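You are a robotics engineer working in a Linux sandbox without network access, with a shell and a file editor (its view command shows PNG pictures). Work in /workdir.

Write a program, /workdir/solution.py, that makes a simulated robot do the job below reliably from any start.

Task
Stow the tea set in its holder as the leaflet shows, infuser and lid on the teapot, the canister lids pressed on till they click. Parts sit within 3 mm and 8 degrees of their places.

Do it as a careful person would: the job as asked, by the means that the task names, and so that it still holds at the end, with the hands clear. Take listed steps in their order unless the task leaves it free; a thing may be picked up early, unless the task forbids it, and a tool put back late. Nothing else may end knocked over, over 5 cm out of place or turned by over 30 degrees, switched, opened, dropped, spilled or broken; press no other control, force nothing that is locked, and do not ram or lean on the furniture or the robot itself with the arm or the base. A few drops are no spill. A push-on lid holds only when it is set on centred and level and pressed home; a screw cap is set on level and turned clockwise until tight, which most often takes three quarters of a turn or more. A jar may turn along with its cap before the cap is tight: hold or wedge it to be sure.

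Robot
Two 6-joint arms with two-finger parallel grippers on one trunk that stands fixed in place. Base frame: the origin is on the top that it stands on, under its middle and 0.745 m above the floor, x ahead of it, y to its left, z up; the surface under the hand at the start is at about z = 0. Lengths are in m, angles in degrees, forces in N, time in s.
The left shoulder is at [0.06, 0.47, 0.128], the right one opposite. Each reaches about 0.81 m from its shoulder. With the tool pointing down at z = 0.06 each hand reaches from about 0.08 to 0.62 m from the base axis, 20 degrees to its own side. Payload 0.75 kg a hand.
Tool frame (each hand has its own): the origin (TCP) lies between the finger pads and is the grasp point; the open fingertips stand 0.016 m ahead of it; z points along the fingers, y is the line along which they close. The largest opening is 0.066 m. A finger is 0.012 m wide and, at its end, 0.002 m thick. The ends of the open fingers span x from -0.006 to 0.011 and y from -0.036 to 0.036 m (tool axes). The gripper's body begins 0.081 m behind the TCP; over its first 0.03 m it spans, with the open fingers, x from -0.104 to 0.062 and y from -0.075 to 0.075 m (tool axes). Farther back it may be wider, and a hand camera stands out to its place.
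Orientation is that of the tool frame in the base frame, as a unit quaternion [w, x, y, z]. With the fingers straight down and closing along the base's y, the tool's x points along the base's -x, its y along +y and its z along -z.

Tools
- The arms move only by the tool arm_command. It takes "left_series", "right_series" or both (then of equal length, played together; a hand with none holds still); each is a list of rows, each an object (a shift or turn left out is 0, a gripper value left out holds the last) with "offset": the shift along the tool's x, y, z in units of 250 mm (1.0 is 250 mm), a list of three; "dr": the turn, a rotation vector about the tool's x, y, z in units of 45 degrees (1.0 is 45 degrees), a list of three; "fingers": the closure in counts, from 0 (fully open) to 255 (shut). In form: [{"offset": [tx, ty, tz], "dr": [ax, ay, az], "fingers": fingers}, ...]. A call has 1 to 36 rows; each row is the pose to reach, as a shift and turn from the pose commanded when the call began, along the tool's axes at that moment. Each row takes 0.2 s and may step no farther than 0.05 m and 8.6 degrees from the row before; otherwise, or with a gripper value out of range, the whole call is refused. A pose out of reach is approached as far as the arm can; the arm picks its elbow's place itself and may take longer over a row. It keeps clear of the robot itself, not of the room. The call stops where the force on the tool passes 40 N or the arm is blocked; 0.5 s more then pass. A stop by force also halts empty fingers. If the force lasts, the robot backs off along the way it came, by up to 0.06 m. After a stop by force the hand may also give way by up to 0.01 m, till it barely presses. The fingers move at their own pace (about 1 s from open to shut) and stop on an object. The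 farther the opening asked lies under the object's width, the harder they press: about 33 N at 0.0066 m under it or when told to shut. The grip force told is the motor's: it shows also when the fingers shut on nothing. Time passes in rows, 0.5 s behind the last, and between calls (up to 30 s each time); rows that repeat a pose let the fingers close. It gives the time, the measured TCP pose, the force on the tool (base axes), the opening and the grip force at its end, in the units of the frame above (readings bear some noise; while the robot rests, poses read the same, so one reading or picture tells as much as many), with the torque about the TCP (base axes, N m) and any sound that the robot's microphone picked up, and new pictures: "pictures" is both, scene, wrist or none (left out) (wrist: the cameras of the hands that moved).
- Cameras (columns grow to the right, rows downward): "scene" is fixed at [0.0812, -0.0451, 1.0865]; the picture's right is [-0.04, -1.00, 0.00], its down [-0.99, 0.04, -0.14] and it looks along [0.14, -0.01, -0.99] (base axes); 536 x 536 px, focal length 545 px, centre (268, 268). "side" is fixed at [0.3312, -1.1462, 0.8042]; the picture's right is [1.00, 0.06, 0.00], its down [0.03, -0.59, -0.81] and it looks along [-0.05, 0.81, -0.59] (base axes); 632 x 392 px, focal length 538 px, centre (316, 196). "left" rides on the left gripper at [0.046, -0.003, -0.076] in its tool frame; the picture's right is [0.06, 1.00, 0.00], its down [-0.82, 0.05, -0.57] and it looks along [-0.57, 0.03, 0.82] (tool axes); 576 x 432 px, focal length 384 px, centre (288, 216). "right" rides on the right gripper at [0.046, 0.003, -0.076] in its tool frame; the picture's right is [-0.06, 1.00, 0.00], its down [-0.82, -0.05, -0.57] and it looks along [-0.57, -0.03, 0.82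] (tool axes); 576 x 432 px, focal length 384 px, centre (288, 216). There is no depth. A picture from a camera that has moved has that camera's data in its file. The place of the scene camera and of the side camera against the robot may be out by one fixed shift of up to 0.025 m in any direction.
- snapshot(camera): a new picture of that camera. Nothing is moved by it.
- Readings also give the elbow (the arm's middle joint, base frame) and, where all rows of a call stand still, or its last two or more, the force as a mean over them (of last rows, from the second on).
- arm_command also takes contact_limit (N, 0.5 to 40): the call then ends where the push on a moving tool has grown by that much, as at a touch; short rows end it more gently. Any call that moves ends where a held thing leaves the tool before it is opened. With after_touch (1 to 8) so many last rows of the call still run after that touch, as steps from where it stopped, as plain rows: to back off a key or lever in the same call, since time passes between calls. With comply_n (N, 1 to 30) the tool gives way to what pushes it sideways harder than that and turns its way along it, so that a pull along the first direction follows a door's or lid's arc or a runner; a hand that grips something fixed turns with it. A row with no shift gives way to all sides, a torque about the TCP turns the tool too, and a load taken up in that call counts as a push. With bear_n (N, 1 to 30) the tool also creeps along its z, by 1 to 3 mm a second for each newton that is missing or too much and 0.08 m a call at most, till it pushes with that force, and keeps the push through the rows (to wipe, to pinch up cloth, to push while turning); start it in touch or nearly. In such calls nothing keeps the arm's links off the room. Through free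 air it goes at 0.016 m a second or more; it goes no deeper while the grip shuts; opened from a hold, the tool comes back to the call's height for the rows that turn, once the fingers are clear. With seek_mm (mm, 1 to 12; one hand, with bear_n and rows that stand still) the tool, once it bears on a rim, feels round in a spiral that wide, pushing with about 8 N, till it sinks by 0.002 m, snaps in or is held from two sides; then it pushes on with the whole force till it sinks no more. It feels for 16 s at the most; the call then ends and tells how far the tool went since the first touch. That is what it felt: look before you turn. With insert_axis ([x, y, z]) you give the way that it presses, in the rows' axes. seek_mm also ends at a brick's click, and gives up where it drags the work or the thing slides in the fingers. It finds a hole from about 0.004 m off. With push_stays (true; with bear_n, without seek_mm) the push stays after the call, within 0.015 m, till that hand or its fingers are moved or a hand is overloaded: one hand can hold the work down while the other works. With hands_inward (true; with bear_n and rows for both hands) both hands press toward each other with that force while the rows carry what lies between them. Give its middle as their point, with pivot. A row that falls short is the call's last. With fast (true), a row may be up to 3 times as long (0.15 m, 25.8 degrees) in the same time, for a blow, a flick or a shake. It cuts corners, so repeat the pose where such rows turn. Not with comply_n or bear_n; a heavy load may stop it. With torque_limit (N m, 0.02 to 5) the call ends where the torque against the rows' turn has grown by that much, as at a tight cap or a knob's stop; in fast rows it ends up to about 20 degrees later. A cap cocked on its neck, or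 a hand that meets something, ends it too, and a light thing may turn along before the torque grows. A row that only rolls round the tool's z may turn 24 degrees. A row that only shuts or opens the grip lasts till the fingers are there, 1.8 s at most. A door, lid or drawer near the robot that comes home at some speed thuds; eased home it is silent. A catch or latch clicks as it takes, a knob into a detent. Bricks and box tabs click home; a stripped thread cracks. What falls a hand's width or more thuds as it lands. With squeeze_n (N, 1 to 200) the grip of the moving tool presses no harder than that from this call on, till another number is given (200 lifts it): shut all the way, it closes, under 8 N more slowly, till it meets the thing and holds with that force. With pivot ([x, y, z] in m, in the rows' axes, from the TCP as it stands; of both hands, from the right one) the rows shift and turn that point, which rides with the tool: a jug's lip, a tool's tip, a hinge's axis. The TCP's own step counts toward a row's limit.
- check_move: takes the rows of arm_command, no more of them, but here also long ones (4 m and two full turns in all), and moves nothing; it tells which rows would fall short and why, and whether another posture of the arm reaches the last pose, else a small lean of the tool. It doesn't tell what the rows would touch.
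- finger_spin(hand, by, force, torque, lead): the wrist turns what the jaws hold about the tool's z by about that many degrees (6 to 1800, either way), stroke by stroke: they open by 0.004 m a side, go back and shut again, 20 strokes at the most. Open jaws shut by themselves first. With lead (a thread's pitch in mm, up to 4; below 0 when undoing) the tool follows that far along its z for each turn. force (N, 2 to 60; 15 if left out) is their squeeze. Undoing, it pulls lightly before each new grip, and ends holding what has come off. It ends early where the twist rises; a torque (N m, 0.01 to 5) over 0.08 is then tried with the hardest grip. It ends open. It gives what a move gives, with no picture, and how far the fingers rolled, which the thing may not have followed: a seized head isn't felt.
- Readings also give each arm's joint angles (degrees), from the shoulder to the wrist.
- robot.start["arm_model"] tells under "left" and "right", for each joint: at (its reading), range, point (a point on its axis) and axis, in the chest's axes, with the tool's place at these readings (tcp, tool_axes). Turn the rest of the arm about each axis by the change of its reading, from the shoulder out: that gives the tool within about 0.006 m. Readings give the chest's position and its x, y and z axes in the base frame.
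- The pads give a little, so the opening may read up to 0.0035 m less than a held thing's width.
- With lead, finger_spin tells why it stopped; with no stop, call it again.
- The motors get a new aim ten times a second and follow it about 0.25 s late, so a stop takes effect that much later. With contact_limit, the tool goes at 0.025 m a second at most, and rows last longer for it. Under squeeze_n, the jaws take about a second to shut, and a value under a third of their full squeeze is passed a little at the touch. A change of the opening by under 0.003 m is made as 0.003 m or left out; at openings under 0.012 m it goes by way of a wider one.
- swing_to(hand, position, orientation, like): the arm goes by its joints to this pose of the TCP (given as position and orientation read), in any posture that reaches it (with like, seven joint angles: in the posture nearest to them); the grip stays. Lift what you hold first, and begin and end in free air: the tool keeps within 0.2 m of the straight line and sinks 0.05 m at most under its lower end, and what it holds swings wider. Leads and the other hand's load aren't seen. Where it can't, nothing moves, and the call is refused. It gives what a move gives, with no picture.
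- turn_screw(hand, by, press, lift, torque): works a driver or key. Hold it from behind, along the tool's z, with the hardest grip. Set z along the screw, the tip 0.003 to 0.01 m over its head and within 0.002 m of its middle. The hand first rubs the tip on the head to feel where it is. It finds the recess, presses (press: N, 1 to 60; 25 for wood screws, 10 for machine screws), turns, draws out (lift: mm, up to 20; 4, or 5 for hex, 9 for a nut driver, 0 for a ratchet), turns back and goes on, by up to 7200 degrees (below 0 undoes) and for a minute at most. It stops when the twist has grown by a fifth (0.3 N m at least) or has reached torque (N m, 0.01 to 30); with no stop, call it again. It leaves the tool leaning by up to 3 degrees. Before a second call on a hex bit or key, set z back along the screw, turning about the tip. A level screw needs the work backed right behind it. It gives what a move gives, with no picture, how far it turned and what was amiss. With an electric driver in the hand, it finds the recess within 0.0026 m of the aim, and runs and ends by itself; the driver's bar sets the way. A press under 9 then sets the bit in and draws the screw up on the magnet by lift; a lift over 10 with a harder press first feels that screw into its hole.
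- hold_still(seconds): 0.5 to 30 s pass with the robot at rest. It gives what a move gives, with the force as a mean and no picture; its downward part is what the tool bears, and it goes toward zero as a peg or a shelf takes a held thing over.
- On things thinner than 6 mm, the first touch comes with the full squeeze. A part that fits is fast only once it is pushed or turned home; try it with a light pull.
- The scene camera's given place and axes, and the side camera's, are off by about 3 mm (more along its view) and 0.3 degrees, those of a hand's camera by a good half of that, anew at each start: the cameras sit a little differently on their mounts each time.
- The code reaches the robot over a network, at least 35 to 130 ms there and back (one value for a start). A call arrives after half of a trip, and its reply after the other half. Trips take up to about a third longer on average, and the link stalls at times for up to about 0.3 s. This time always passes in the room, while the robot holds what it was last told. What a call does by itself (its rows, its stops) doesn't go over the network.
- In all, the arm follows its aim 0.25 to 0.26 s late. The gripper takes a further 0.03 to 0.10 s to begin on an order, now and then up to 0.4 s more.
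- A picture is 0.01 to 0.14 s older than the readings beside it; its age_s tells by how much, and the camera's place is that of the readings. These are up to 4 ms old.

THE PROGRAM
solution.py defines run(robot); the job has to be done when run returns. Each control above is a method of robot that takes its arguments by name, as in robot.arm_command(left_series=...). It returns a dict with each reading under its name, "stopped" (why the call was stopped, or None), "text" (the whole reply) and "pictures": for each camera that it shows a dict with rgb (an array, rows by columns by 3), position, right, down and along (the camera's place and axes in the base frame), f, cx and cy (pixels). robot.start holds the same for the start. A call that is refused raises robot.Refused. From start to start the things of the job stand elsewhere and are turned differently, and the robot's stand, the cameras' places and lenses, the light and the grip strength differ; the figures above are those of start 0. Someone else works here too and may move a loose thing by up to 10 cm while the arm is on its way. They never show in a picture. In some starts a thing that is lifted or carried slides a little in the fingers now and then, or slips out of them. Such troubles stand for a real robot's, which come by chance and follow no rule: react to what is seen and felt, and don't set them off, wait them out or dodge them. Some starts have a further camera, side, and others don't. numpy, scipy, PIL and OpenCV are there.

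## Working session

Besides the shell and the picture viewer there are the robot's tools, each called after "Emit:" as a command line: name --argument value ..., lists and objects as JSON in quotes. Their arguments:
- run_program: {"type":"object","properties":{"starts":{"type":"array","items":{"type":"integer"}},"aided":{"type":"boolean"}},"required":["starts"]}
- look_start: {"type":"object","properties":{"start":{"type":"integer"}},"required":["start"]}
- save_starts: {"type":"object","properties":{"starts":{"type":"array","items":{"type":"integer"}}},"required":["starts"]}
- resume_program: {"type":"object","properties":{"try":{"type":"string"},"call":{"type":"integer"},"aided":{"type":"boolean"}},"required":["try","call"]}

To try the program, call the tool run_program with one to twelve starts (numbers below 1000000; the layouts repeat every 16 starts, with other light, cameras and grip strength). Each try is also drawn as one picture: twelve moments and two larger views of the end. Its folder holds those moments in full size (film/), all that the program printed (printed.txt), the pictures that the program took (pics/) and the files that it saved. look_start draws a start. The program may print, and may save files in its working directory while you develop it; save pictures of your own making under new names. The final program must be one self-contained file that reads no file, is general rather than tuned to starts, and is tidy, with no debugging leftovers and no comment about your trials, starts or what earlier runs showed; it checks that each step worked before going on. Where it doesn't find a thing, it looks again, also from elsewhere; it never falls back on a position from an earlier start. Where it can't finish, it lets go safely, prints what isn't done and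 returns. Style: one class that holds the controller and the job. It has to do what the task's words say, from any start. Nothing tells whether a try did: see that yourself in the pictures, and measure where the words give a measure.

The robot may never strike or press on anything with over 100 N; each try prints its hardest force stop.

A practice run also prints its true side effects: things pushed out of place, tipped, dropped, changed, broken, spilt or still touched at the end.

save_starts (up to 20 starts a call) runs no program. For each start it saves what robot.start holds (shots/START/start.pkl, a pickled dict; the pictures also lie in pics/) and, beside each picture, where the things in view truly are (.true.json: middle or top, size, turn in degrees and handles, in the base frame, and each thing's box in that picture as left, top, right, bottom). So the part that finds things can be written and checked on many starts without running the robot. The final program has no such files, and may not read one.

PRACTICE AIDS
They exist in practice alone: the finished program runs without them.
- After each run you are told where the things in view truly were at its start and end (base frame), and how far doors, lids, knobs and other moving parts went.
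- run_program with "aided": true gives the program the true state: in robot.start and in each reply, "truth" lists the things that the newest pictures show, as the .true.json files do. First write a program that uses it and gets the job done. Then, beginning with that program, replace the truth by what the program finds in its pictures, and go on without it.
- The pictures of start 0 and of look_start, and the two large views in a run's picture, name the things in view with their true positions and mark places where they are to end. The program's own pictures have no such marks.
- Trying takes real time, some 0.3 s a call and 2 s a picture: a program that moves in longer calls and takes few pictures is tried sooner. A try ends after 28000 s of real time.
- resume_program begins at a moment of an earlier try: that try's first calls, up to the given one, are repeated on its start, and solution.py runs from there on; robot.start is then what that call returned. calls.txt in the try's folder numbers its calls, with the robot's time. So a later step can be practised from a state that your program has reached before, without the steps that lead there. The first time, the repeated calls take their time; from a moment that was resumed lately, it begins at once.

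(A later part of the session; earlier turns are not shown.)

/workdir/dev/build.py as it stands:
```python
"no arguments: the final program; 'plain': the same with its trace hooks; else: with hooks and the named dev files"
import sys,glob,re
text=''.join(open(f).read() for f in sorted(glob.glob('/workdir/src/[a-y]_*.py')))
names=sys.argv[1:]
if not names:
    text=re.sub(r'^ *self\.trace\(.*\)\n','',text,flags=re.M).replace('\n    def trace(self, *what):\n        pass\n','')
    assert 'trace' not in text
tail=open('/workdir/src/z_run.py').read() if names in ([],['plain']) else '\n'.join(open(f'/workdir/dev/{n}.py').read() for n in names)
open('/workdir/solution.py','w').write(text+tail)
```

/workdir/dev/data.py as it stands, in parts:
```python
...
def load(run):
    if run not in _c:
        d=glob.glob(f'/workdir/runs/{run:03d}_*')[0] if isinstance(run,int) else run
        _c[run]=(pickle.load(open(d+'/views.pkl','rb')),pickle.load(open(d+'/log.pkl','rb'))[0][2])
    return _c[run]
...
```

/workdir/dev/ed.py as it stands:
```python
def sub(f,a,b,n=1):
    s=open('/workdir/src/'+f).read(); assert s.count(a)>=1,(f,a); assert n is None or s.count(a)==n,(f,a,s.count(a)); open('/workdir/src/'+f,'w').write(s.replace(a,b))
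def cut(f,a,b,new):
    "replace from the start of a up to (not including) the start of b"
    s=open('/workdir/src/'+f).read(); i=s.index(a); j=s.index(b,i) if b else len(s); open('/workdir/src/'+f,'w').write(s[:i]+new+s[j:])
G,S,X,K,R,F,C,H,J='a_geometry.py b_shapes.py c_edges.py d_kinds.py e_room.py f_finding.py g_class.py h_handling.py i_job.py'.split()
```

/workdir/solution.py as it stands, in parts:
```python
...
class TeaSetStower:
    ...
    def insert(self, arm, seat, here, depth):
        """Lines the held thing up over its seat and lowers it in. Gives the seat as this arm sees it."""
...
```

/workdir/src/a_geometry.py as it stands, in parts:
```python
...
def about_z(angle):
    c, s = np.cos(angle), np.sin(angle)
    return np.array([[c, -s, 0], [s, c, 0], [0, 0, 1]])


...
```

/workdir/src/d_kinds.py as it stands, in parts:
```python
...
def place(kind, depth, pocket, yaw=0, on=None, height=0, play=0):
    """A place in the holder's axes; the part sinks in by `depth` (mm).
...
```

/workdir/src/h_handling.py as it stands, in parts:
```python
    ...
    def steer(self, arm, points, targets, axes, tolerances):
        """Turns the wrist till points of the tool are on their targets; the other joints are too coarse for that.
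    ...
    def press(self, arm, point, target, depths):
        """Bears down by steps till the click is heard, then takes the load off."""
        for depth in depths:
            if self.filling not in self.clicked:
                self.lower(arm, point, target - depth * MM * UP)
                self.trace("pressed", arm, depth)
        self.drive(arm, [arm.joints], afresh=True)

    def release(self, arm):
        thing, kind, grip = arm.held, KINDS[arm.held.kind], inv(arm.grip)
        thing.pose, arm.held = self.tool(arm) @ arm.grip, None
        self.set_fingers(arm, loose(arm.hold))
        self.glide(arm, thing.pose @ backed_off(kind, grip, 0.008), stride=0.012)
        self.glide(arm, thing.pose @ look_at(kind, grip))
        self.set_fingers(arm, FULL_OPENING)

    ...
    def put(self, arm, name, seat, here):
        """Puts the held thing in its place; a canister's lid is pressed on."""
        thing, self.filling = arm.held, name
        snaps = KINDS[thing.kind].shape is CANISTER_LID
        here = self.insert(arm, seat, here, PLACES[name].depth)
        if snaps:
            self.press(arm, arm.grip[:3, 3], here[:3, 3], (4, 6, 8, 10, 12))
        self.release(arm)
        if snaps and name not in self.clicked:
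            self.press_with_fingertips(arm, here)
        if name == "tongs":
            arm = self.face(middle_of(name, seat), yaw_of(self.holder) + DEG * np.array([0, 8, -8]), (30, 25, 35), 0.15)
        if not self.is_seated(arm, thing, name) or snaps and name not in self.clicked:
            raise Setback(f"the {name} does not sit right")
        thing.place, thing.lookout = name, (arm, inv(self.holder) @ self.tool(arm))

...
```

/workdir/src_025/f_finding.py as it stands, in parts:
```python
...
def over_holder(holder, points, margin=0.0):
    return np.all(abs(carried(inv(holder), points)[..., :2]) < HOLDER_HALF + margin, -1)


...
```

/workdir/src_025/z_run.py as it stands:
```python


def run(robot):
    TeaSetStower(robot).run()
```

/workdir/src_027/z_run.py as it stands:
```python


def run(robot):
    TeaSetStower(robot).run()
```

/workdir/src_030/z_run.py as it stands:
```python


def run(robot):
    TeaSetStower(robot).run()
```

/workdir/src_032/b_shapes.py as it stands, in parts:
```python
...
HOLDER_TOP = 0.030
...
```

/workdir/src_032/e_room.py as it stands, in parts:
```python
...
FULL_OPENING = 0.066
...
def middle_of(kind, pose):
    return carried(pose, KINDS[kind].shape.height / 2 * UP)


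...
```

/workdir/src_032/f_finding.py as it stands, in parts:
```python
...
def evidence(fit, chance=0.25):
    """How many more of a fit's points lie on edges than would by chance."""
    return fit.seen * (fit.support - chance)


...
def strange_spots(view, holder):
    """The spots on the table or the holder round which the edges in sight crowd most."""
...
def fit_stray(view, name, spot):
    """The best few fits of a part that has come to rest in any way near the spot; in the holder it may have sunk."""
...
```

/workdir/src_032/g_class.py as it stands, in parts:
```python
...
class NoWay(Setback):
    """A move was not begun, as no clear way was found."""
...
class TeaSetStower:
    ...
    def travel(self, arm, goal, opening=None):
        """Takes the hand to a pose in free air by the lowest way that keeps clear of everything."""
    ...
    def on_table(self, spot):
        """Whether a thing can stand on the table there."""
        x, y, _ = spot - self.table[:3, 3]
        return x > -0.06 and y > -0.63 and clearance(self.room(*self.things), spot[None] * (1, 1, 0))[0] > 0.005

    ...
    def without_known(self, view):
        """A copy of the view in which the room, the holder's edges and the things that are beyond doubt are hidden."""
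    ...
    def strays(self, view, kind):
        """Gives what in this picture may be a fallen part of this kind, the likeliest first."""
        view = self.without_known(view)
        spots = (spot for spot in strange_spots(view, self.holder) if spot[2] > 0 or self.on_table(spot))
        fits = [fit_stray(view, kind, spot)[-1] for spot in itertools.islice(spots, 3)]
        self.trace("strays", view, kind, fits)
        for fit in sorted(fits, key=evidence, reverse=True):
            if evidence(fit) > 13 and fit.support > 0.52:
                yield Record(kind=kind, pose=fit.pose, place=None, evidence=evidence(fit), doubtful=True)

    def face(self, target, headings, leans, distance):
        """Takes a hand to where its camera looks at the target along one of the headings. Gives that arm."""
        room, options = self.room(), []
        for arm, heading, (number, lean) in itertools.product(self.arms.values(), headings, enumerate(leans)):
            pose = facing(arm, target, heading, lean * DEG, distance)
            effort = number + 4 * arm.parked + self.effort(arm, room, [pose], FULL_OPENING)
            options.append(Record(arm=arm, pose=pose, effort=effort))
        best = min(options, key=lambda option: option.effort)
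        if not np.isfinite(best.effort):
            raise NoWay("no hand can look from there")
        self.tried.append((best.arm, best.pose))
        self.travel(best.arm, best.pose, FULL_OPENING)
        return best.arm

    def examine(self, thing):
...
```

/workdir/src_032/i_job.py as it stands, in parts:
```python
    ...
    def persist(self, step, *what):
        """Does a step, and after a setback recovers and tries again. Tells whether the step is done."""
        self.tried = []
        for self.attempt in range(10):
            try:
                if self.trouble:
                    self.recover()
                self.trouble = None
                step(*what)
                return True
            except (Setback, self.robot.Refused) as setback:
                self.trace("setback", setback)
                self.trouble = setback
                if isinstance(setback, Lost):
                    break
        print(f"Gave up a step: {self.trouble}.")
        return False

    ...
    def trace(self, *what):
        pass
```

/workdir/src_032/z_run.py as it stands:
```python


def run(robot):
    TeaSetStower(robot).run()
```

```bash
cd /workdir; python dev/build.py plain >/dev/null; cat > /tmp/q.py <<'E'
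import sys,pickle,numpy as np
sys.path.insert(0,'/workdir')
from solution import *
np.set_printoptions(linewidth=200,suppress=True,precision=3)
log=pickle.load(open('/workdir/runs/033_start101/log.pkl','rb'))
for n in list(range(143,163)):
    name,kw,r=log[n]
    print(n,name,len(kw.get('left_series',[])),np.array(r['left_position']),np.array(r['left_joint angles']),r.get('stopped'), np.array(r['right_position']))
V=pickle.load(open('/workdir/runs/033_start101/views.pkl','rb'))
print([(k,p[:3,3].round(3),pl) for k,p,pl in V[148]['things']])
print([(k,p[:3,3].round(3),pl) for k,p,pl in V[156]['things'] if k=='infuser'])
E
python /tmp/q.py; grep -n WALL runs/033_start101/dbg.txt
```

```text
143 arm_command 1 [0.269 0.242 0.015] [  32.5   33.     0.   100.5   23.5   92.7 -156.2] None [ 0.393 -0.435  0.291]
144 arm_command 7 [0.29  0.24  0.032] [  31.3   33.6    0.    94.8   22.8   97.7 -155.1] None [ 0.393 -0.435  0.291]
145 arm_command 6 [0.321 0.241 0.053] [  29.3   35.2    0.    86.8   21.8  104.  -154. ] None [ 0.393 -0.435  0.291]
146 arm_command 1 [0.321 0.242 0.053] [  29.2   35.3    0.    86.8   21.7  104.2 -153.9] None [ 0.393 -0.435  0.291]
147 arm_command 24 [0.211 0.471 0.202] [ 10.6 -39.    0.  128.8  -8.3  92.8 -49.6] None [ 0.393 -0.435  0.291]
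5:  38   73.0 WALL 0.5760000000000001Traceback (most recent call last):
  File "/tmp/q.py", line 8, in <module>
    print(n,name,len(kw.get('left_series',[])),np.array(r['left_position']),np.array(r['left_joint angles']),r.get('stopped'), np.array(r['right_position']))
                                                        ~^^^^^^^^^^^^^^^^^
KeyError: 'left_position'
```

```bash
cd /workdir; sed -i "s/    name,kw,r=log\[n\]/    name,kw,r=log[n]\n    if 'left_position' not in r: print(n,name); continue/" /tmp/q.py; python /tmp/q.py
```

```text
143 arm_command 1 [0.269 0.242 0.015] [  32.5   33.     0.   100.5   23.5   92.7 -156.2] None [ 0.393 -0.435  0.291]
144 arm_command 7 [0.29  0.24  0.032] [  31.3   33.6    0.    94.8   22.8   97.7 -155.1] None [ 0.393 -0.435  0.291]
145 arm_command 6 [0.321 0.241 0.053] [  29.3   35.2    0.    86.8   21.8  104.  -154. ] None [ 0.393 -0.435  0.291]
146 arm_command 1 [0.321 0.242 0.053] [  29.2   35.3    0.    86.8   21.7  104.2 -153.9] None [ 0.393 -0.435  0.291]
147 arm_command 24 [0.211 0.471 0.202] [ 10.6 -39.    0.  128.8  -8.3  92.8 -49.6] None [ 0.393 -0.435  0.291]
148 snapshot
149 arm_command 18 [0.198 0.459 0.101] [  -7.1  -28.1    0.   143.3    8.1   78.8 -150.1] None [ 0.393 -0.435  0.291]
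150 swing_to 0 [0.197 0.459 0.101] [  -7.1  -28.1    0.   143.3    8.1   78.8 -150.1] None [ 0.393 -0.435  0.291]
151 arm_command 6 [0.199 0.459 0.129] [  -7.1  -30.9    0.   139.3    8.1   85.  -148.9] None [ 0.393 -0.435  0.291]
152 arm_command 6 [0.186 0.459 0.105] [  -6.7  -28.9    0.   143.4    7.3   81.9 -155. ] None [ 0.393 -0.435  0.291]
153 swing_to 0 [0.186 0.459 0.105] [  -6.7  -28.9    0.   143.5    7.3   81.9 -155. ] None [ 0.393 -0.435  0.291]
154 arm_command 6 [0.187 0.46  0.127] [  -6.8  -31.3    0.   140.3    7.3   86.9 -154.3] None [ 0.393 -0.435  0.291]
155 arm_command 9 [0.176 0.434 0.096] [  15.3  -33.4    0.   146.8    1.1   77.5 -165.3] None [ 0.393 -0.435  0.291]
156 snapshot
157 arm_command 22 [0.21  0.471 0.201] [ 10.7 -39.3   0.  129.2  -8.4  92.5 -49.8] None [ 0.393 -0.435  0.291]
158 snapshot
159 arm_command 14 [0.273 0.279 0.087] [  28.6   -7.4    0.   129.1   22.4   59.5 -103.5] None [ 0.393 -0.435  0.291]
160 snapshot
161 arm_command 26 [0.206 0.21  0.091] [ 75.8  -2.7   0.  124.1 -25.4  65.2 116.7] None [ 0.393 -0.435  0.291]
162 snapshot
[('teapot lid', array([ 0.454,  0.259, -0.   ]), None), ('tongs', array([ 0.143,  0.078, -0.   ]), None), ('tasting cup', array([0.293, 0.153, 0.   ]), None), ('aroma cup', array([0.421, 0.148, 0.   ]), None), ('aroma cup', array([ 0.201, -0.024, -0.   ]), None), ('gold canister', array([ 0.537, -0.395,  0.   ]), None), ('gold lid', array([ 0.252, -0.4  , -0.   ]), None), ('black lid', array([ 0.154, -0.366,  0.001]), None), ('aroma cup', array([ 0.336, -0.352,  0.   ]), None), ('aroma cup', array([ 0.272, -0.315, -0.   ]), None), ('pitcher', array([ 0.2  , -0.184, -0.   ]), None), ('tasting cup', array([ 0.029, -0.279,  0.   ]), None), ('black canister', array([ 0.182, -0.258, -0.   ]), None), ('tasting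 cup', array([ 0.375, -0.591,  0.   ]), None), ('teapot', array([ 0.452, -0.042,  0.012]), 'teapot'), ('tasting cup', array([0.11 , 0.192, 0.   ]), None)]
[('infuser', array([0.127, 0.447, 0.017]), None)]
```

View /workdir/runs/033_start101/dv/0148.jpg

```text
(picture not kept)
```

```bash
cd /workdir/dev; cat > /tmp/e1.py <<'E'
from ed import *
sub(C,'''        best = min(options, key=lambda option: option.effort)
        if not np.isfinite(best.effort):
            raise NoWay("no hand can look from there")
        self.tried.append((best.arm, best.pose))
        self.travel(best.arm, best.pose, FULL_OPENING)
        return best.arm
''','''        for option in sorted(options, key=lambda option: option.effort)[:4]:
            if np.isfinite(option.effort):
                self.tried.append((option.arm, option.pose))
                with suppress(NoWay):
                    self.travel(option.arm, option.pose, FULL_OPENING)
                    return option.arm
        raise NoWay("no hand can look from there")
''')
sub(C,'''        view = self.without_known(view)
        spots = (spot for spot in strange_spots(view, self.holder) if spot[2] > 0 or self.on_table(spot))
        fits = [fit_stray(view, kind, spot)[-1] for spot in itertools.islice(spots, 3)]
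        self.trace("strays", view, kind, fits)
        for fit in sorted(fits, key=evidence, reverse=True):
            if evidence(fit) > 13 and fit.support > 0.52:
''','''        def possible(spot):
            return over_holder(self.holder, spot) or self.on_table(spot)

        view = self.without_known(view)
        spots = (spot for spot in strange_spots(view, self.holder) if spot[2] > 0 or self.on_table(spot))
        fits = [fit_stray(view, kind, spot)[-1] for spot in itertools.islice(spots, 3)]
        self.trace("strays", view, kind, fits)
        for fit in sorted(fits, key=evidence, reverse=True):
            if evidence(fit) > 13 and fit.support > 0.52 and possible(middle_of(kind, fit.pose)):
''')
sub(H,'''            self.press(arm, arm.grip[:3, 3], here[:3, 3], (4, 6, 8, 10, 12))
        self.release(arm)
''','''            self.press(arm, arm.grip[:3, 3], here[:3, 3], (4, 6, 8, 10, 12))
        elif name in ("teapot", "infuser", "teapot lid"):
            self.steer(arm, arm.grip[:3, 3], here[:3, 3], about_z(arm.joints[0]), (0.6, 0.5))
            self.trace("lowered", arm, here, 0)
        self.release(arm)
''')
sub(H,'''"""Puts the held thing in its place; a canister's lid is pressed on."""''','''"""Puts the held thing in its place. A canister's lid is pressed on; the teapot and its parts are centred."""''')
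sub(J,'''                self.trace("setback", setback)
                self.trouble = setback
''','''                self.trace("setback", setback)
                print(f"Setback: {setback}.")
                self.trouble = setback
''')
sub(J,'''        print(f"Gave up a step: {self.trouble}.")
''','''        print("That step is given up.")
''')
E
python /tmp/e1.py || PYTHONPATH=. python /tmp/e1.py; cd ..; grep -n "def strange_spots" -A32 src/f_finding.py; python dev/build.py devcls x_stack
```

```text
196:def strange_spots(view, holder):
197-    """The spots on the table or the holder round which the edges in sight crowd most."""
198-    crowd = cv2.GaussianBlur(np.maximum(edge_strength(view).max(0) - 0.3, 0) * (view.hidden == 0), (0, 0), 20)
199-    peaks = np.argwhere(((crowd == cv2.dilate(crowd, np.ones((41, 41)))) & (crowd > 0.004))[10:-10, 10:-10]) + 10
200-    for row, column in sorted(peaks, key=lambda peak: -crowd[tuple(peak)]):
201-        high, low = (on_level(view, (column, row), level + 0.02) - 0.02 * UP for level in (HOLDER_TOP, 0))
202-        yield high if over_holder(holder, high) else low
203-
204-
205-def fit_tumbled(view, name, guess, spread, **options):
206-    """Fits a part in any pose; the spread holds in the base's axes, about the part's middle.
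207-
208-    Points that show in one spot count once, or else any straight edge would pass for a rim seen edge on.
209-    """
210-    def outline(eye):
211-        points, tangents = KINDS[name].shape.outline(carried(inv(within), eye))
212-        points = carried(within, points)
213-        across = unit(points - eye) @ np.linalg.svd(eye[None])[2][1:].T * norm(eye)
214-        _, single = np.unique(np.round(across / (2 * MM)) @ (1, 1000), return_index=True)
215-        return points[single], tangents[single] @ within[:3, :3].T
216-
217-    middle = frame(middle_of(name, guess))
218-    within = inv(middle) @ guess
219-    fit = fit_edges(view, Record(outline=outline, rising=False), middle, spread, **options)
220-    fit.pose = fit.pose @ within
221-    return fit
222-
223-
224-def fit_stray(view, name, spot):
225-    """The best few fits of a part that has come to rest in any way near the spot; in the holder it may have sunk."""
226-    tongs, sunk = name == "tongs", 6 * (spot[2] > 0.01)
227-    tilts = (0, 90) if tongs else range(0, 181, 18) if sunk else RESTING_TILTS
228-    guesses = [resting(name, spot - sunk * MM * UP, rotation) for tilt in tilts
Traceback (most recent call last):
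  File "/tmp/e1.py", line 1, in <module>
    from ed import *
ModuleNotFoundError: No module named 'ed'
```

```bash
cd /workdir/dev; cat > /tmp/e2.py <<'E'
from ed import *
sub(C,'''            return over_holder(self.holder, spot) or self.on_table(spot)

        view = self.without_known(view)
        spots = (spot for spot in strange_spots(view, self.holder) if spot[2] > 0 or self.on_table(spot))
''','''            return spot[2] > HOLDER_TOP / 2 if over_holder(self.holder, spot) else self.on_table(spot)

        view = self.without_known(view)
        spots = filter(possible, strange_spots(view, self.holder))
''')
E
PYTHONPATH=. python /tmp/e2.py; cd ..; diff -r src src_032 | head -150; python dev/build.py devcls x_stack
```

```text
diff -r src/d_kinds.py src_032/d_kinds.py
97,104c97,101
< def place(kind, depth, pocket, yaw=0, on=None, height=0, play=0):
<     """A place in the holder's axes; the part sinks in by `depth` (mm).
< 
<     Where it goes `on` another part, it stands so high above the holder's top and has so much play.
<     """
<     x, y = POCKETS[pocket][:2] if pocket in POCKETS else pocket
<     level = HOLDER_TOP + MM * (height if on else -depth)
<     return Record(kind=kind, depth=depth * MM, on=on, play=play * MM, pose=standing(x, y, level, yaw * DEG))
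---
> def place(kind, depth, pocket=None, yaw=0, on=None, height=None):
>     """A place in a pocket of the holder or `on` another part; the part sinks in by `depth` (mm)."""
>     x, y = POCKETS[pocket][:2] if pocket in POCKETS else pocket or (0, 0)
>     return Record(kind=kind, depth=depth * MM, on=on,
>                   pose=standing(x, y, HOLDER_TOP - depth * MM if on is None else height * MM, yaw * DEG))
110,111c107,108
<     "infuser": place("infuser", 28, "teapot", on="teapot", height=-1, play=1.3),
<     "teapot lid": place("teapot lid", 7, "teapot", on="infuser", height=30, play=0.7),
---
>     "infuser": place("infuser", 28, on="teapot", height=17),
>     "teapot lid": place("teapot lid", 7, on="infuser", height=31),
114,115c111
<     **{f"{colour} lid": place(f"{colour} lid", 10, f"{colour} canister", on=f"{colour} canister", height=32)
<        for colour in ("black", "gold")},
---
>     **{f"{colour} lid": place(f"{colour} lid", 10, on=f"{colour} canister", height=50) for colour in ("black", "gold")},
diff -r src/g_class.py src_032/g_class.py
411,413d410
<         def possible(spot):
<             return spot[2] > HOLDER_TOP / 2 if over_holder(self.holder, spot) else self.on_table(spot)
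< 
415c412
<         spots = filter(possible, strange_spots(view, self.holder))
---
>         spots = (spot for spot in strange_spots(view, self.holder) if spot[2] > 0 or self.on_table(spot))
419c416
<             if evidence(fit) > 13 and fit.support > 0.52 and possible(middle_of(kind, fit.pose)):
---
>             if evidence(fit) > 13 and fit.support > 0.52:
429,435c426,431
<         for option in sorted(options, key=lambda option: option.effort)[:4]:
<             if np.isfinite(option.effort):
<                 self.tried.append((option.arm, option.pose))
<                 with suppress(NoWay):
<                     self.travel(option.arm, option.pose, FULL_OPENING)
<                     return option.arm
<         raise NoWay("no hand can look from there")
---
>         best = min(options, key=lambda option: option.effort)
>         if not np.isfinite(best.effort):
>             raise NoWay("no hand can look from there")
>         self.tried.append((best.arm, best.pose))
>         self.travel(best.arm, best.pose, FULL_OPENING)
>         return best.arm
diff -r src/h_handling.py src_032/h_handling.py
101d100
<         """Where a part is to go. One that goes on another follows that off its place only as far as it must."""
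103,107c102
<         seat = self.holder @ spot.pose
<         if spot.on:
<             shift = (self.thing_at(spot.on).pose - seat)[:2, 3]
<             seat[:2, 3] += unit(shift) * max(norm(shift) - spot.play, 0)
<         return seat
---
>         return (self.thing_at(spot.on).pose if spot.on else self.holder) @ spot.pose
329c324,325
<         One that has been put in anew and still looks a little off is judged more mildly, as is a lid that clicked.
---
>         A part on another is judged more mildly, as their rims are easily mixed up, the more so after a click. So is
>         a part that has been put in anew and still looks a little off.
331c327
<         view, seat = self.look(arm), self.holder @ PLACES[name].pose
---
>         view, seat = self.look(arm), self.seat_of(name)
348,350c344
<         # A pocket leaves a part little play. In a stack the play adds up, and a rim beneath can look like its own.
<         aside, high = (0.0024, 0.0036) if PLACES[name].on else (0.0035, 0.0024)
<         fault = max(norm(miss[:2, 3]) / aside, miss[2, 3] / high,
---
>         fault = max(norm(miss[:2, 3]) / 0.0035, miss[2, 3] / 0.0024,
352c346
<         if fault > 1 + 0.6 * (name in self.clicked) + 0.25 * self.doubts[name]:
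---
>         if fault > 1 + 0.5 * bool(PLACES[name].on) + 0.5 * (name in self.clicked) + 0.25 * self.doubts[name]:
369c363
<         """Puts the held thing in its place. A canister's lid is pressed on; the teapot and its parts are centred."""
---
>         """Puts the held thing in its place; a canister's lid is pressed on."""
375,377d368
<         elif name in ("teapot", "infuser", "teapot lid"):
<             self.steer(arm, arm.grip[:3, 3], here[:3, 3], about_z(arm.joints[0]), (0.6, 0.5))
<             self.trace("lowered", arm, here, 0)
diff -r src/i_job.py src_032/i_job.py
110d109
<                 print(f"Setback: {setback}.")
114c113
<         print("That step is given up.")
---
>         print(f"Gave up a step: {self.trouble}.")
```

Emit:
run_program --starts '[18,35,36,38,101,106,53,34]' --aided true

```text
start 18: the program ran to its end; ended at 272 s after 156 calls; force stops 0; side effects: none; picture: runs/034_start18/film.png
truly, at the start (base frame, m): tea set holder middle [0.356, -0.001, 0.015], turned -89.0 degrees; tasting cup middle [0.146, 0.321, 0.018], turned -18.0 degrees; aroma cup middle [0.186, -0.063, 0.025], turned 170.0 degrees; tasting cup middle [0.113, -0.069, 0.018], turned -164.0 degrees; aroma cup middle [0.246, 0.402, 0.025], turned -147.0 degrees; tasting cup middle [0.032, -0.275, 0.018], turned 145.0 degrees; aroma cup middle [-0.013, -0.087, 0.025], turned -66.0 degrees; tasting cup middle [0.527, -0.327, 0.018], turned -51.0 degrees; aroma cup middle [0.236, -0.509, 0.025], turned 15.0 degrees; clay teapot middle [0.558, 0.293, 0.023], turned -5.0 degrees; tea infuser middle [0.19, 0.519, 0.019], turned -94.0 degrees; teapot lid middle [0.456, 0.231, 0.013], turned -123.0 degrees; tea pitcher middle [0.428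, -0.229, 0.03], turned -94.0 degrees; black tea canister middle [0.414, -0.34, 0.03], turned 132.0 degrees; gold tea canister middle [0.27, -0.215, 0.03], turned -160.0 degrees; pair of tea tongs middle [0.056, 0.116, 0.008], turned -27.0 degrees
truly, at the end (base frame, m): tea set holder middle [0.356, -0.001, 0.015], turned -89.0 degrees; tasting cup middle [0.146, 0.321, 0.018], turned -18.0 degrees; aroma cup middle [0.186, -0.063, 0.025], turned 170.0 degrees; tasting cup middle [0.113, -0.069, 0.018], turned -164.0 degrees; aroma cup middle [0.246, 0.402, 0.025], turned -147.0 degrees; tasting cup middle [0.032, -0.275, 0.018], turned 145.0 degrees; aroma cup middle [-0.013, -0.087, 0.025], turned -66.0 degrees; tasting cup middle [0.527, -0.327, 0.018], turned -51.0 degrees; aroma cup middle [0.236, -0.509, 0.025], turned 15.0 degrees; clay teapot middle [0.431, 0.044, 0.035], turned -90.0 degrees; tea infuser middle [0.432, 0.048, 0.048], turned 104.0 degrees; teapot lid middle [0.432, 0.049, 0.073], turned -138.0 degrees; tea pitcher middle [0.428, -0.229, 0.03], turned -94.0 degrees; black tea canister middle [0.414, -0.34, 0.03], turned 132.0 degrees; gold tea canister middle [0.27, -0.215, 0.03], turned -160.0 degrees; pair of tea tongs middle [0.056, 0.116, 0.008], turned -27.0 degrees

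start 35: the program ran to its end; ended at 243 s after 139 calls; force stops 0; side effects: none; picture: runs/034_start35/film.png
truly, at the start (base frame, m): tea set holder middle [0.366, 0.047, 0.015], turned -86.0 degrees; tasting cup middle [0.085, 0.162, 0.018], turned -155.0 degrees; aroma cup middle [0.178, 0.361, 0.025], turned 100.0 degrees; tasting cup middle [0.078, -0.102, 0.018], turned -114.0 degrees; aroma cup middle [0.288, 0.259, 0.025], turned 65.0 degrees; tasting cup middle [0.315, -0.304, 0.018], turned -145.0 degrees; aroma cup middle [0.254, -0.19, 0.025], turned -14.0 degrees; tasting cup middle [0.466, -0.176, 0.018], turned 116.0 degrees; aroma cup middle [0.254, -0.374, 0.025], turned 107.0 degrees; clay teapot middle [0.343, 0.337, 0.023], turned -12.0 degrees; tea infuser middle [0.448, 0.316, 0.019], turned -117.0 degrees; teapot lid middle [0.247, 0.438, 0.013], turned -124.0 degrees; tea pitcher middle [0.472, -0.27, 0.03], turned 108.0 degrees; black tea canister middle [0.242, -0.454, 0.03], turned -14.0 degrees; gold tea canister middle [0.329, -0.211, 0.03], turned -84.0 degrees; pair of tea tongs middle [-0.001, 0.216, 0.008], turned 114.0 degrees
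truly, at the end (base frame, m): tea set holder middle [0.366, 0.047, 0.015], turned -86.0 degrees; tasting cup middle [0.085, 0.162, 0.018], turned -155.0 degrees; aroma cup middle [0.178, 0.361, 0.025], turned 100.0 degrees; tasting cup middle [0.078, -0.102, 0.018], turned -114.0 degrees; aroma cup middle [0.288, 0.259, 0.025], turned 65.0 degrees; tasting cup middle [0.315, -0.304, 0.018], turned -145.0 degrees; aroma cup middle [0.254, -0.19, 0.025], turned -14.0 degrees; tasting cup middle [0.466, -0.176, 0.018], turned 116.0 degrees; aroma cup middle [0.254, -0.374, 0.025], turned 107.0 degrees; clay teapot middle [0.439, 0.097, 0.035], turned -86.0 degrees; tea infuser middle [0.438, 0.1, 0.048], turned -127.0 degrees; teapot lid middle [0.438, 0.101, 0.073], turned -151.0 degrees; tea pitcher middle [0.472, -0.27, 0.03], turned 108.0 degrees; black tea canister middle [0.242, -0.454, 0.03], turned -14.0 degrees; gold tea canister middle [0.329, -0.211, 0.03], turned -84.0 degrees; pair of tea tongs middle [-0.001, 0.216, 0.008], turned 114.0 degrees

start 36: the program ran to its end; ended at 239 s after 151 calls; force stops 0; side effects: none; picture: runs/034_start36/film.png
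truly, at the start (base frame, m): tea set holder middle [0.36, -0.038, 0.015], turned -90.0 degrees; tasting cup middle [0.148, 0.295, 0.018], turned -165.0 degrees; aroma cup middle [0.109, 0.219, 0.025], turned 19.0 degrees; tasting cup middle [0.462, 0.415, 0.018], turned -153.0 degrees; aroma cup middle [0.131, 0.09, 0.025], turned 5.0 degrees; tasting cup middle [0.117, -0.083, 0.018], turned -131.0 degrees; aroma cup middle [0.427, -0.268, 0.025], turned 28.0 degrees; tasting cup middle [0.126, -0.328, 0.018], turned 67.0 degrees; aroma cup middle [0.33, -0.521, 0.025], turned -36.0 degrees; clay teapot middle [0.321, 0.229, 0.023], turned -11.0 degrees; tea infuser middle [0.222, 0.306, 0.019], turned -176.0 degrees; teapot lid middle [0.4, 0.321, 0.013], turned -88.0 degrees; tea pitcher middle [0.226, -0.302, 0.03], turned 6.0 degrees; black tea canister middle [0.324, -0.343, 0.03], turned 116.0 degrees; gold tea canister middle [0.478, -0.36, 0.03], turned 166.0 degrees; pair of tea tongs middle [0.195, -0.029, 0.008], turned -104.0 degrees
truly, at the end (base frame, m): tea set holder middle [0.36, -0.038, 0.015], turned -90.0 degrees; tasting cup middle [0.148, 0.295, 0.018], turned -165.0 degrees; aroma cup middle [0.109, 0.219, 0.025], turned 19.0 degrees; tasting cup middle [0.462, 0.415, 0.018], turned -153.0 degrees; aroma cup middle [0.131, 0.09, 0.025], turned 5.0 degrees; tasting cup middle [0.117, -0.083, 0.018], turned -131.0 degrees; aroma cup middle [0.427, -0.268, 0.025], turned 28.0 degrees; tasting cup middle [0.126, -0.328, 0.018], turned 67.0 degrees; aroma cup middle [0.33, -0.521, 0.025], turned -36.0 degrees; clay teapot middle [0.435, 0.008, 0.035], turned -91.0 degrees; tea infuser middle [0.434, 0.011, 0.048], turned 168.0 degrees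; teapot lid middle [0.435, 0.011, 0.073], turned -118.0 degrees; tea pitcher middle [0.226, -0.302, 0.03], turned 6.0 degrees; black tea canister middle [0.324, -0.343, 0.03], turned 116.0 degrees; gold tea canister middle [0.478, -0.36, 0.03], turned 166.0 degrees; pair of tea tongs middle [0.195, -0.029, 0.008], turned -104.0 degrees

start 38: the program ran to its end; ended at 229 s after 136 calls; force stops 0; side effects: none; picture: runs/034_start38/film.png
truly, at the start (base frame, m): tea set holder middle [0.353, 0.036, 0.015], turned -96.0 degrees; tasting cup middle [0.234, 0.284, 0.018], turned 124.0 degrees; aroma cup middle [0.146, 0.284, 0.025], turned -70.0 degrees; tasting cup middle [0.101, 0.183, 0.018], turned 75.0 degrees; aroma cup middle [0.272, 0.362, 0.025], turned 59.0 degrees; tasting cup middle [0.013, -0.314, 0.018], turned 141.0 degrees; aroma cup middle [0.192, -0.2, 0.025], turned 145.0 degrees; tasting cup middle [0.109, -0.22, 0.018], turned -142.0 degrees; aroma cup middle [0.124, 0.014, 0.025], turned -173.0 degrees; clay teapot middle [0.383, 0.33, 0.023], turned 28.0 degrees; tea infuser middle [0.225, 0.462, 0.019], turned -149.0 degrees; teapot lid middle [0.368, 0.431, 0.013], turned -56.0 degrees; tea pitcher middle [0.114, -0.09, 0.03], turned 79.0 degrees; black tea canister middle [0.218, -0.448, 0.03], turned 159.0 degrees; gold tea canister middle [0.265, -0.275, 0.03], turned -171.0 degrees; pair of tea tongs middle [0.179, 0.041, 0.008], turned -85.0 degrees
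truly, at the end (base frame, m): tea set holder middle [0.353, 0.036, 0.015], turned -96.0 degrees; tasting cup middle [0.234, 0.284, 0.018], turned 124.0 degrees; aroma cup middle [0.146, 0.284, 0.025], turned -70.0 degrees; tasting cup middle [0.101, 0.183, 0.018], turned 75.0 degrees; aroma cup middle [0.272, 0.362, 0.025], turned 59.0 degrees; tasting cup middle [0.013, -0.314, 0.018], turned 141.0 degrees; aroma cup middle [0.192, -0.2, 0.025], turned 145.0 degrees; tasting cup middle [0.109, -0.22, 0.018], turned -142.0 degrees; aroma cup middle [0.124, 0.014, 0.025], turned -173.0 degrees; clay teapot middle [0.434, 0.072, 0.035], turned -96.0 degrees; tea infuser middle [0.434, 0.075, 0.048], turned 159.0 degrees; teapot lid middle [0.434, 0.075, 0.073], turned -108.0 degrees; tea pitcher middle [0.114, -0.09, 0.03], turned 79.0 degrees; black tea canister middle [0.218, -0.448, 0.03], turned 159.0 degrees; gold tea canister middle [0.265, -0.275, 0.03], turned -171.0 degrees; pair of tea tongs middle [0.179, 0.041, 0.008], turned -85.0 degrees

start 101: the program ran to its end; ended at 304 s after 175 calls; force stops 0; side effects: none; picture: runs/034_start101/film.png
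truly, at the start (base frame, m): tea set holder middle [0.377, -0.088, 0.015], turned -91.0 degrees; tasting cup middle [0.11, 0.193, 0.018], turned 13.0 degrees; aroma cup middle [0.2, -0.023, 0.025], turned -59.0 degrees; tasting cup middle [0.292, 0.153, 0.018], turned 30.0 degrees; aroma cup middle [0.421, 0.148, 0.025], turned -130.0 degrees; tasting cup middle [0.376, -0.592, 0.018], turned -136.0 degrees; aroma cup middle [0.336, -0.352, 0.025], turned -115.0 degrees; tasting cup middle [0.029, -0.279, 0.018], turned 88.0 degrees; aroma cup middle [0.273, -0.316, 0.025], turned 94.0 degrees; clay teapot middle [0.209, 0.433, 0.023], turned 44.0 degrees; tea infuser middle [0.251, 0.256, 0.019], turned 175.0 degrees; teapot lid middle [0.453, 0.26, 0.013], turned -166.0 degrees; tea pitcher middle [0.201, -0.184, 0.03], turned 82.0 degrees; black tea canister middle [0.183, -0.258, 0.03], turned 124.0 degrees; gold tea canister middle [0.537, -0.396, 0.03], turned -88.0 degrees; pair of tea tongs middle [0.143, 0.077, 0.008], turned 161.0 degrees
truly, at the end (base frame, m): tea set holder middle [0.377, -0.088, 0.015], turned -91.0 degrees; tasting cup middle [0.11, 0.193, 0.018], turned 13.0 degrees; aroma cup middle [0.2, -0.023, 0.025], turned -59.0 degrees; tasting cup middle [0.292, 0.153, 0.018], turned 30.0 degrees; aroma cup middle [0.421, 0.148, 0.025], turned -130.0 degrees; tasting cup middle [0.376, -0.592, 0.018], turned -136.0 degrees; aroma cup middle [0.336, -0.352, 0.025], turned -115.0 degrees; tasting cup middle [0.029, -0.279, 0.018], turned 88.0 degrees; aroma cup middle [0.273, -0.316, 0.025], turned 94.0 degrees; clay teapot middle [0.453, -0.043, 0.035], turned -89.0 degrees; tea infuser middle [0.452, -0.039, 0.048], turned -139.0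 degrees; teapot lid middle [0.453, -0.039, 0.073], turned -152.0 degrees; tea pitcher middle [0.201, -0.184, 0.03], turned 82.0 degrees; black tea canister middle [0.183, -0.258, 0.03], turned 124.0 degrees; gold tea canister middle [0.537, -0.396, 0.03], turned -88.0 degrees; pair of tea tongs middle [0.143, 0.077, 0.008], turned 161.0 degrees

start 106: the program ran to its end; ended at 233 s after 134 calls; force stops 0; side effects: none; picture: runs/034_start106/film.png
truly, at the start (base frame, m): tea set holder middle [0.347, 0.02, 0.015], turned -90.0 degrees; tasting cup middle [0.28, 0.399, 0.018], turned -83.0 degrees; aroma cup middle [0.121, 0.208, 0.025], turned -97.0 degrees; tasting cup middle [0.166, 0.047, 0.018], turned -129.0 degrees; aroma cup middle [0.322, 0.337, 0.025], turned 95.0 degrees; tasting cup middle [0.288, -0.504, 0.018], turned -135.0 degrees; aroma cup middle [0.393, -0.266, 0.025], turned 60.0 degrees; tasting cup middle [0.299, -0.273, 0.018], turned 99.0 degrees; aroma cup middle [0.19, -0.408, 0.025], turned -54.0 degrees; clay teapot middle [0.488, 0.371, 0.023], turned -47.0 degrees; tea infuser middle [0.215, 0.488, 0.019], turned 134.0 degrees; teapot lid middle [0.404, 0.259, 0.013], turned 46.0 degrees; tea pitcher middle [0.078, -0.335, 0.03], turned 45.0 degrees; black tea canister middle [0.096, -0.125, 0.03], turned 91.0 degrees; gold tea canister middle [0.556, -0.292, 0.03], turned 145.0 degrees; pair of tea tongs middle [0.026, 0.211, 0.008], turned 65.0 degrees
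truly, at the end (base frame, m): tea set holder middle [0.347, 0.02, 0.015], turned -90.0 degrees; tasting cup middle [0.28, 0.399, 0.018], turned -83.0 degrees; aroma cup middle [0.121, 0.208, 0.025], turned -97.0 degrees; tasting cup middle [0.166, 0.047, 0.018], turned -129.0 degrees; aroma cup middle [0.322, 0.337, 0.025], turned 95.0 degrees; tasting cup middle [0.288, -0.504, 0.018], turned -135.0 degrees; aroma cup middle [0.393, -0.266, 0.025], turned 60.0 degrees; tasting cup middle [0.299, -0.273, 0.018], turned 99.0 degrees; aroma cup middle [0.19, -0.408, 0.025], turned -54.0 degrees; clay teapot middle [0.423, 0.065, 0.035], turned -90.0 degrees; tea infuser middle [0.422, 0.069, 0.048], turned 90.0 degrees; teapot lid middle [0.423, 0.068, 0.073], turned 31.0 degrees; tea pitcher middle [0.078, -0.335, 0.03], turned 45.0 degrees; black tea canister middle [0.096, -0.125, 0.03], turned 91.0 degrees; gold tea canister middle [0.556, -0.292, 0.03], turned 145.0 degrees; pair of tea tongs middle [0.026, 0.211, 0.008], turned 65.0 degrees

start 53: the program ran to its end; ended at 310 s after 168 calls; force stops 0; side effects: none; picture: runs/034_start53/film.png
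truly, at the start (base frame, m): tea set holder middle [0.377, -0.088, 0.015], turned -91.0 degrees; tasting cup middle [0.11, 0.193, 0.018], turned 13.0 degrees; aroma cup middle [0.2, -0.024, 0.025], turned -59.0 degrees; tasting cup middle [0.292, 0.153, 0.018], turned 30.0 degrees; aroma cup middle [0.421, 0.148, 0.025], turned -130.0 degrees; tasting cup middle [0.376, -0.592, 0.018], turned -136.0 degrees; aroma cup middle [0.336, -0.352, 0.025], turned -115.0 degrees; tasting cup middle [0.029, -0.279, 0.018], turned 88.0 degrees; aroma cup middle [0.272, -0.316, 0.025], turned 94.0 degrees; clay teapot middle [0.209, 0.432, 0.023], turned 44.0 degrees; tea infuser middle [0.251, 0.256, 0.019], turned 175.0 degrees; teapot lid middle [0.453, 0.26, 0.013], turned -166.0 degrees; tea pitcher middle [0.201, -0.184, 0.03], turned 82.0 degrees; black tea canister middle [0.183, -0.258, 0.03], turned 124.0 degrees; gold tea canister middle [0.536, -0.396, 0.03], turned -88.0 degrees; pair of tea tongs middle [0.143, 0.077, 0.008], turned 161.0 degrees
truly, at the end (base frame, m): tea set holder middle [0.377, -0.088, 0.015], turned -91.0 degrees; tasting cup middle [0.11, 0.193, 0.018], turned 13.0 degrees; aroma cup middle [0.2, -0.024, 0.025], turned -59.0 degrees; tasting cup middle [0.292, 0.153, 0.018], turned 30.0 degrees; aroma cup middle [0.421, 0.148, 0.025], turned -130.0 degrees; tasting cup middle [0.376, -0.592, 0.018], turned -136.0 degrees; aroma cup middle [0.336, -0.352, 0.025], turned -115.0 degrees; tasting cup middle [0.029, -0.279, 0.018], turned 88.0 degrees; aroma cup middle [0.272, -0.316, 0.025], turned 94.0 degrees; clay teapot middle [0.452, -0.044, 0.035], turned -92.0 degrees; tea infuser middle [0.452, -0.04, 0.048], turned -141.0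 degrees; teapot lid middle [0.451, -0.039, 0.073], turned -152.0 degrees; tea pitcher middle [0.201, -0.184, 0.03], turned 82.0 degrees; black tea canister middle [0.183, -0.258, 0.03], turned 124.0 degrees; gold tea canister middle [0.536, -0.396, 0.03], turned -88.0 degrees; pair of tea tongs middle [0.143, 0.077, 0.008], turned 161.0 degrees

start 34: the program ran to its end; ended at 364 s after 180 calls; force stops 0; side effects: none; picture: runs/034_start34/film.png
truly, at the start (base frame, m): tea set holder middle [0.356, -0.001, 0.015], turned -89.0 degrees; tasting cup middle [0.146, 0.321, 0.018], turned -18.0 degrees; aroma cup middle [0.186, -0.063, 0.025], turned 170.0 degrees; tasting cup middle [0.113, -0.069, 0.018], turned -164.0 degrees; aroma cup middle [0.246, 0.402, 0.025], turned -147.0 degrees; tasting cup middle [0.032, -0.275, 0.018], turned 145.0 degrees; aroma cup middle [-0.013, -0.087, 0.025], turned -66.0 degrees; tasting cup middle [0.527, -0.327, 0.018], turned -51.0 degrees; aroma cup middle [0.236, -0.509, 0.025], turned 15.0 degrees; clay teapot middle [0.558, 0.293, 0.023], turned -5.0 degrees; tea infuser middle [0.19, 0.519, 0.019], turned -94.0 degrees; teapot lid middle [0.456, 0.231, 0.013], turned -123.0 degrees; tea pitcher middle [0.428, -0.229, 0.03], turned -94.0 degrees; black tea canister middle [0.414, -0.34, 0.03], turned 132.0 degrees; gold tea canister middle [0.27, -0.215, 0.03], turned -160.0 degrees; pair of tea tongs middle [0.056, 0.116, 0.008], turned -27.0 degrees
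truly, at the end (base frame, m): tea set holder middle [0.356, -0.001, 0.015], turned -89.0 degrees; tasting cup middle [0.146, 0.321, 0.018], turned -18.0 degrees; aroma cup middle [0.186, -0.063, 0.025], turned 170.0 degrees; tasting cup middle [0.113, -0.069, 0.018], turned -164.0 degrees; aroma cup middle [0.246, 0.402, 0.025], turned -147.0 degrees; tasting cup middle [0.032, -0.275, 0.018], turned 145.0 degrees; aroma cup middle [-0.013, -0.087, 0.025], turned -66.0 degrees; tasting cup middle [0.527, -0.327, 0.018], turned -51.0 degrees; aroma cup middle [0.236, -0.509, 0.025], turned 15.0 degrees; clay teapot middle [0.432, 0.044, 0.035], turned -89.0 degrees; tea infuser middle [0.431, 0.047, 0.048], turned 103.0 degrees; teapot lid middle [0.43, 0.047, 0.073], turned -137.0 degrees; tea pitcher middle [0.428, -0.229, 0.03], turned -94.0 degrees; black tea canister middle [0.414, -0.34, 0.03], turned 132.0 degrees; gold tea canister middle [0.27, -0.215, 0.03], turned -160.0 degrees; pair of tea tongs middle [0.056, 0.116, 0.008], turned -27.0 degrees
```

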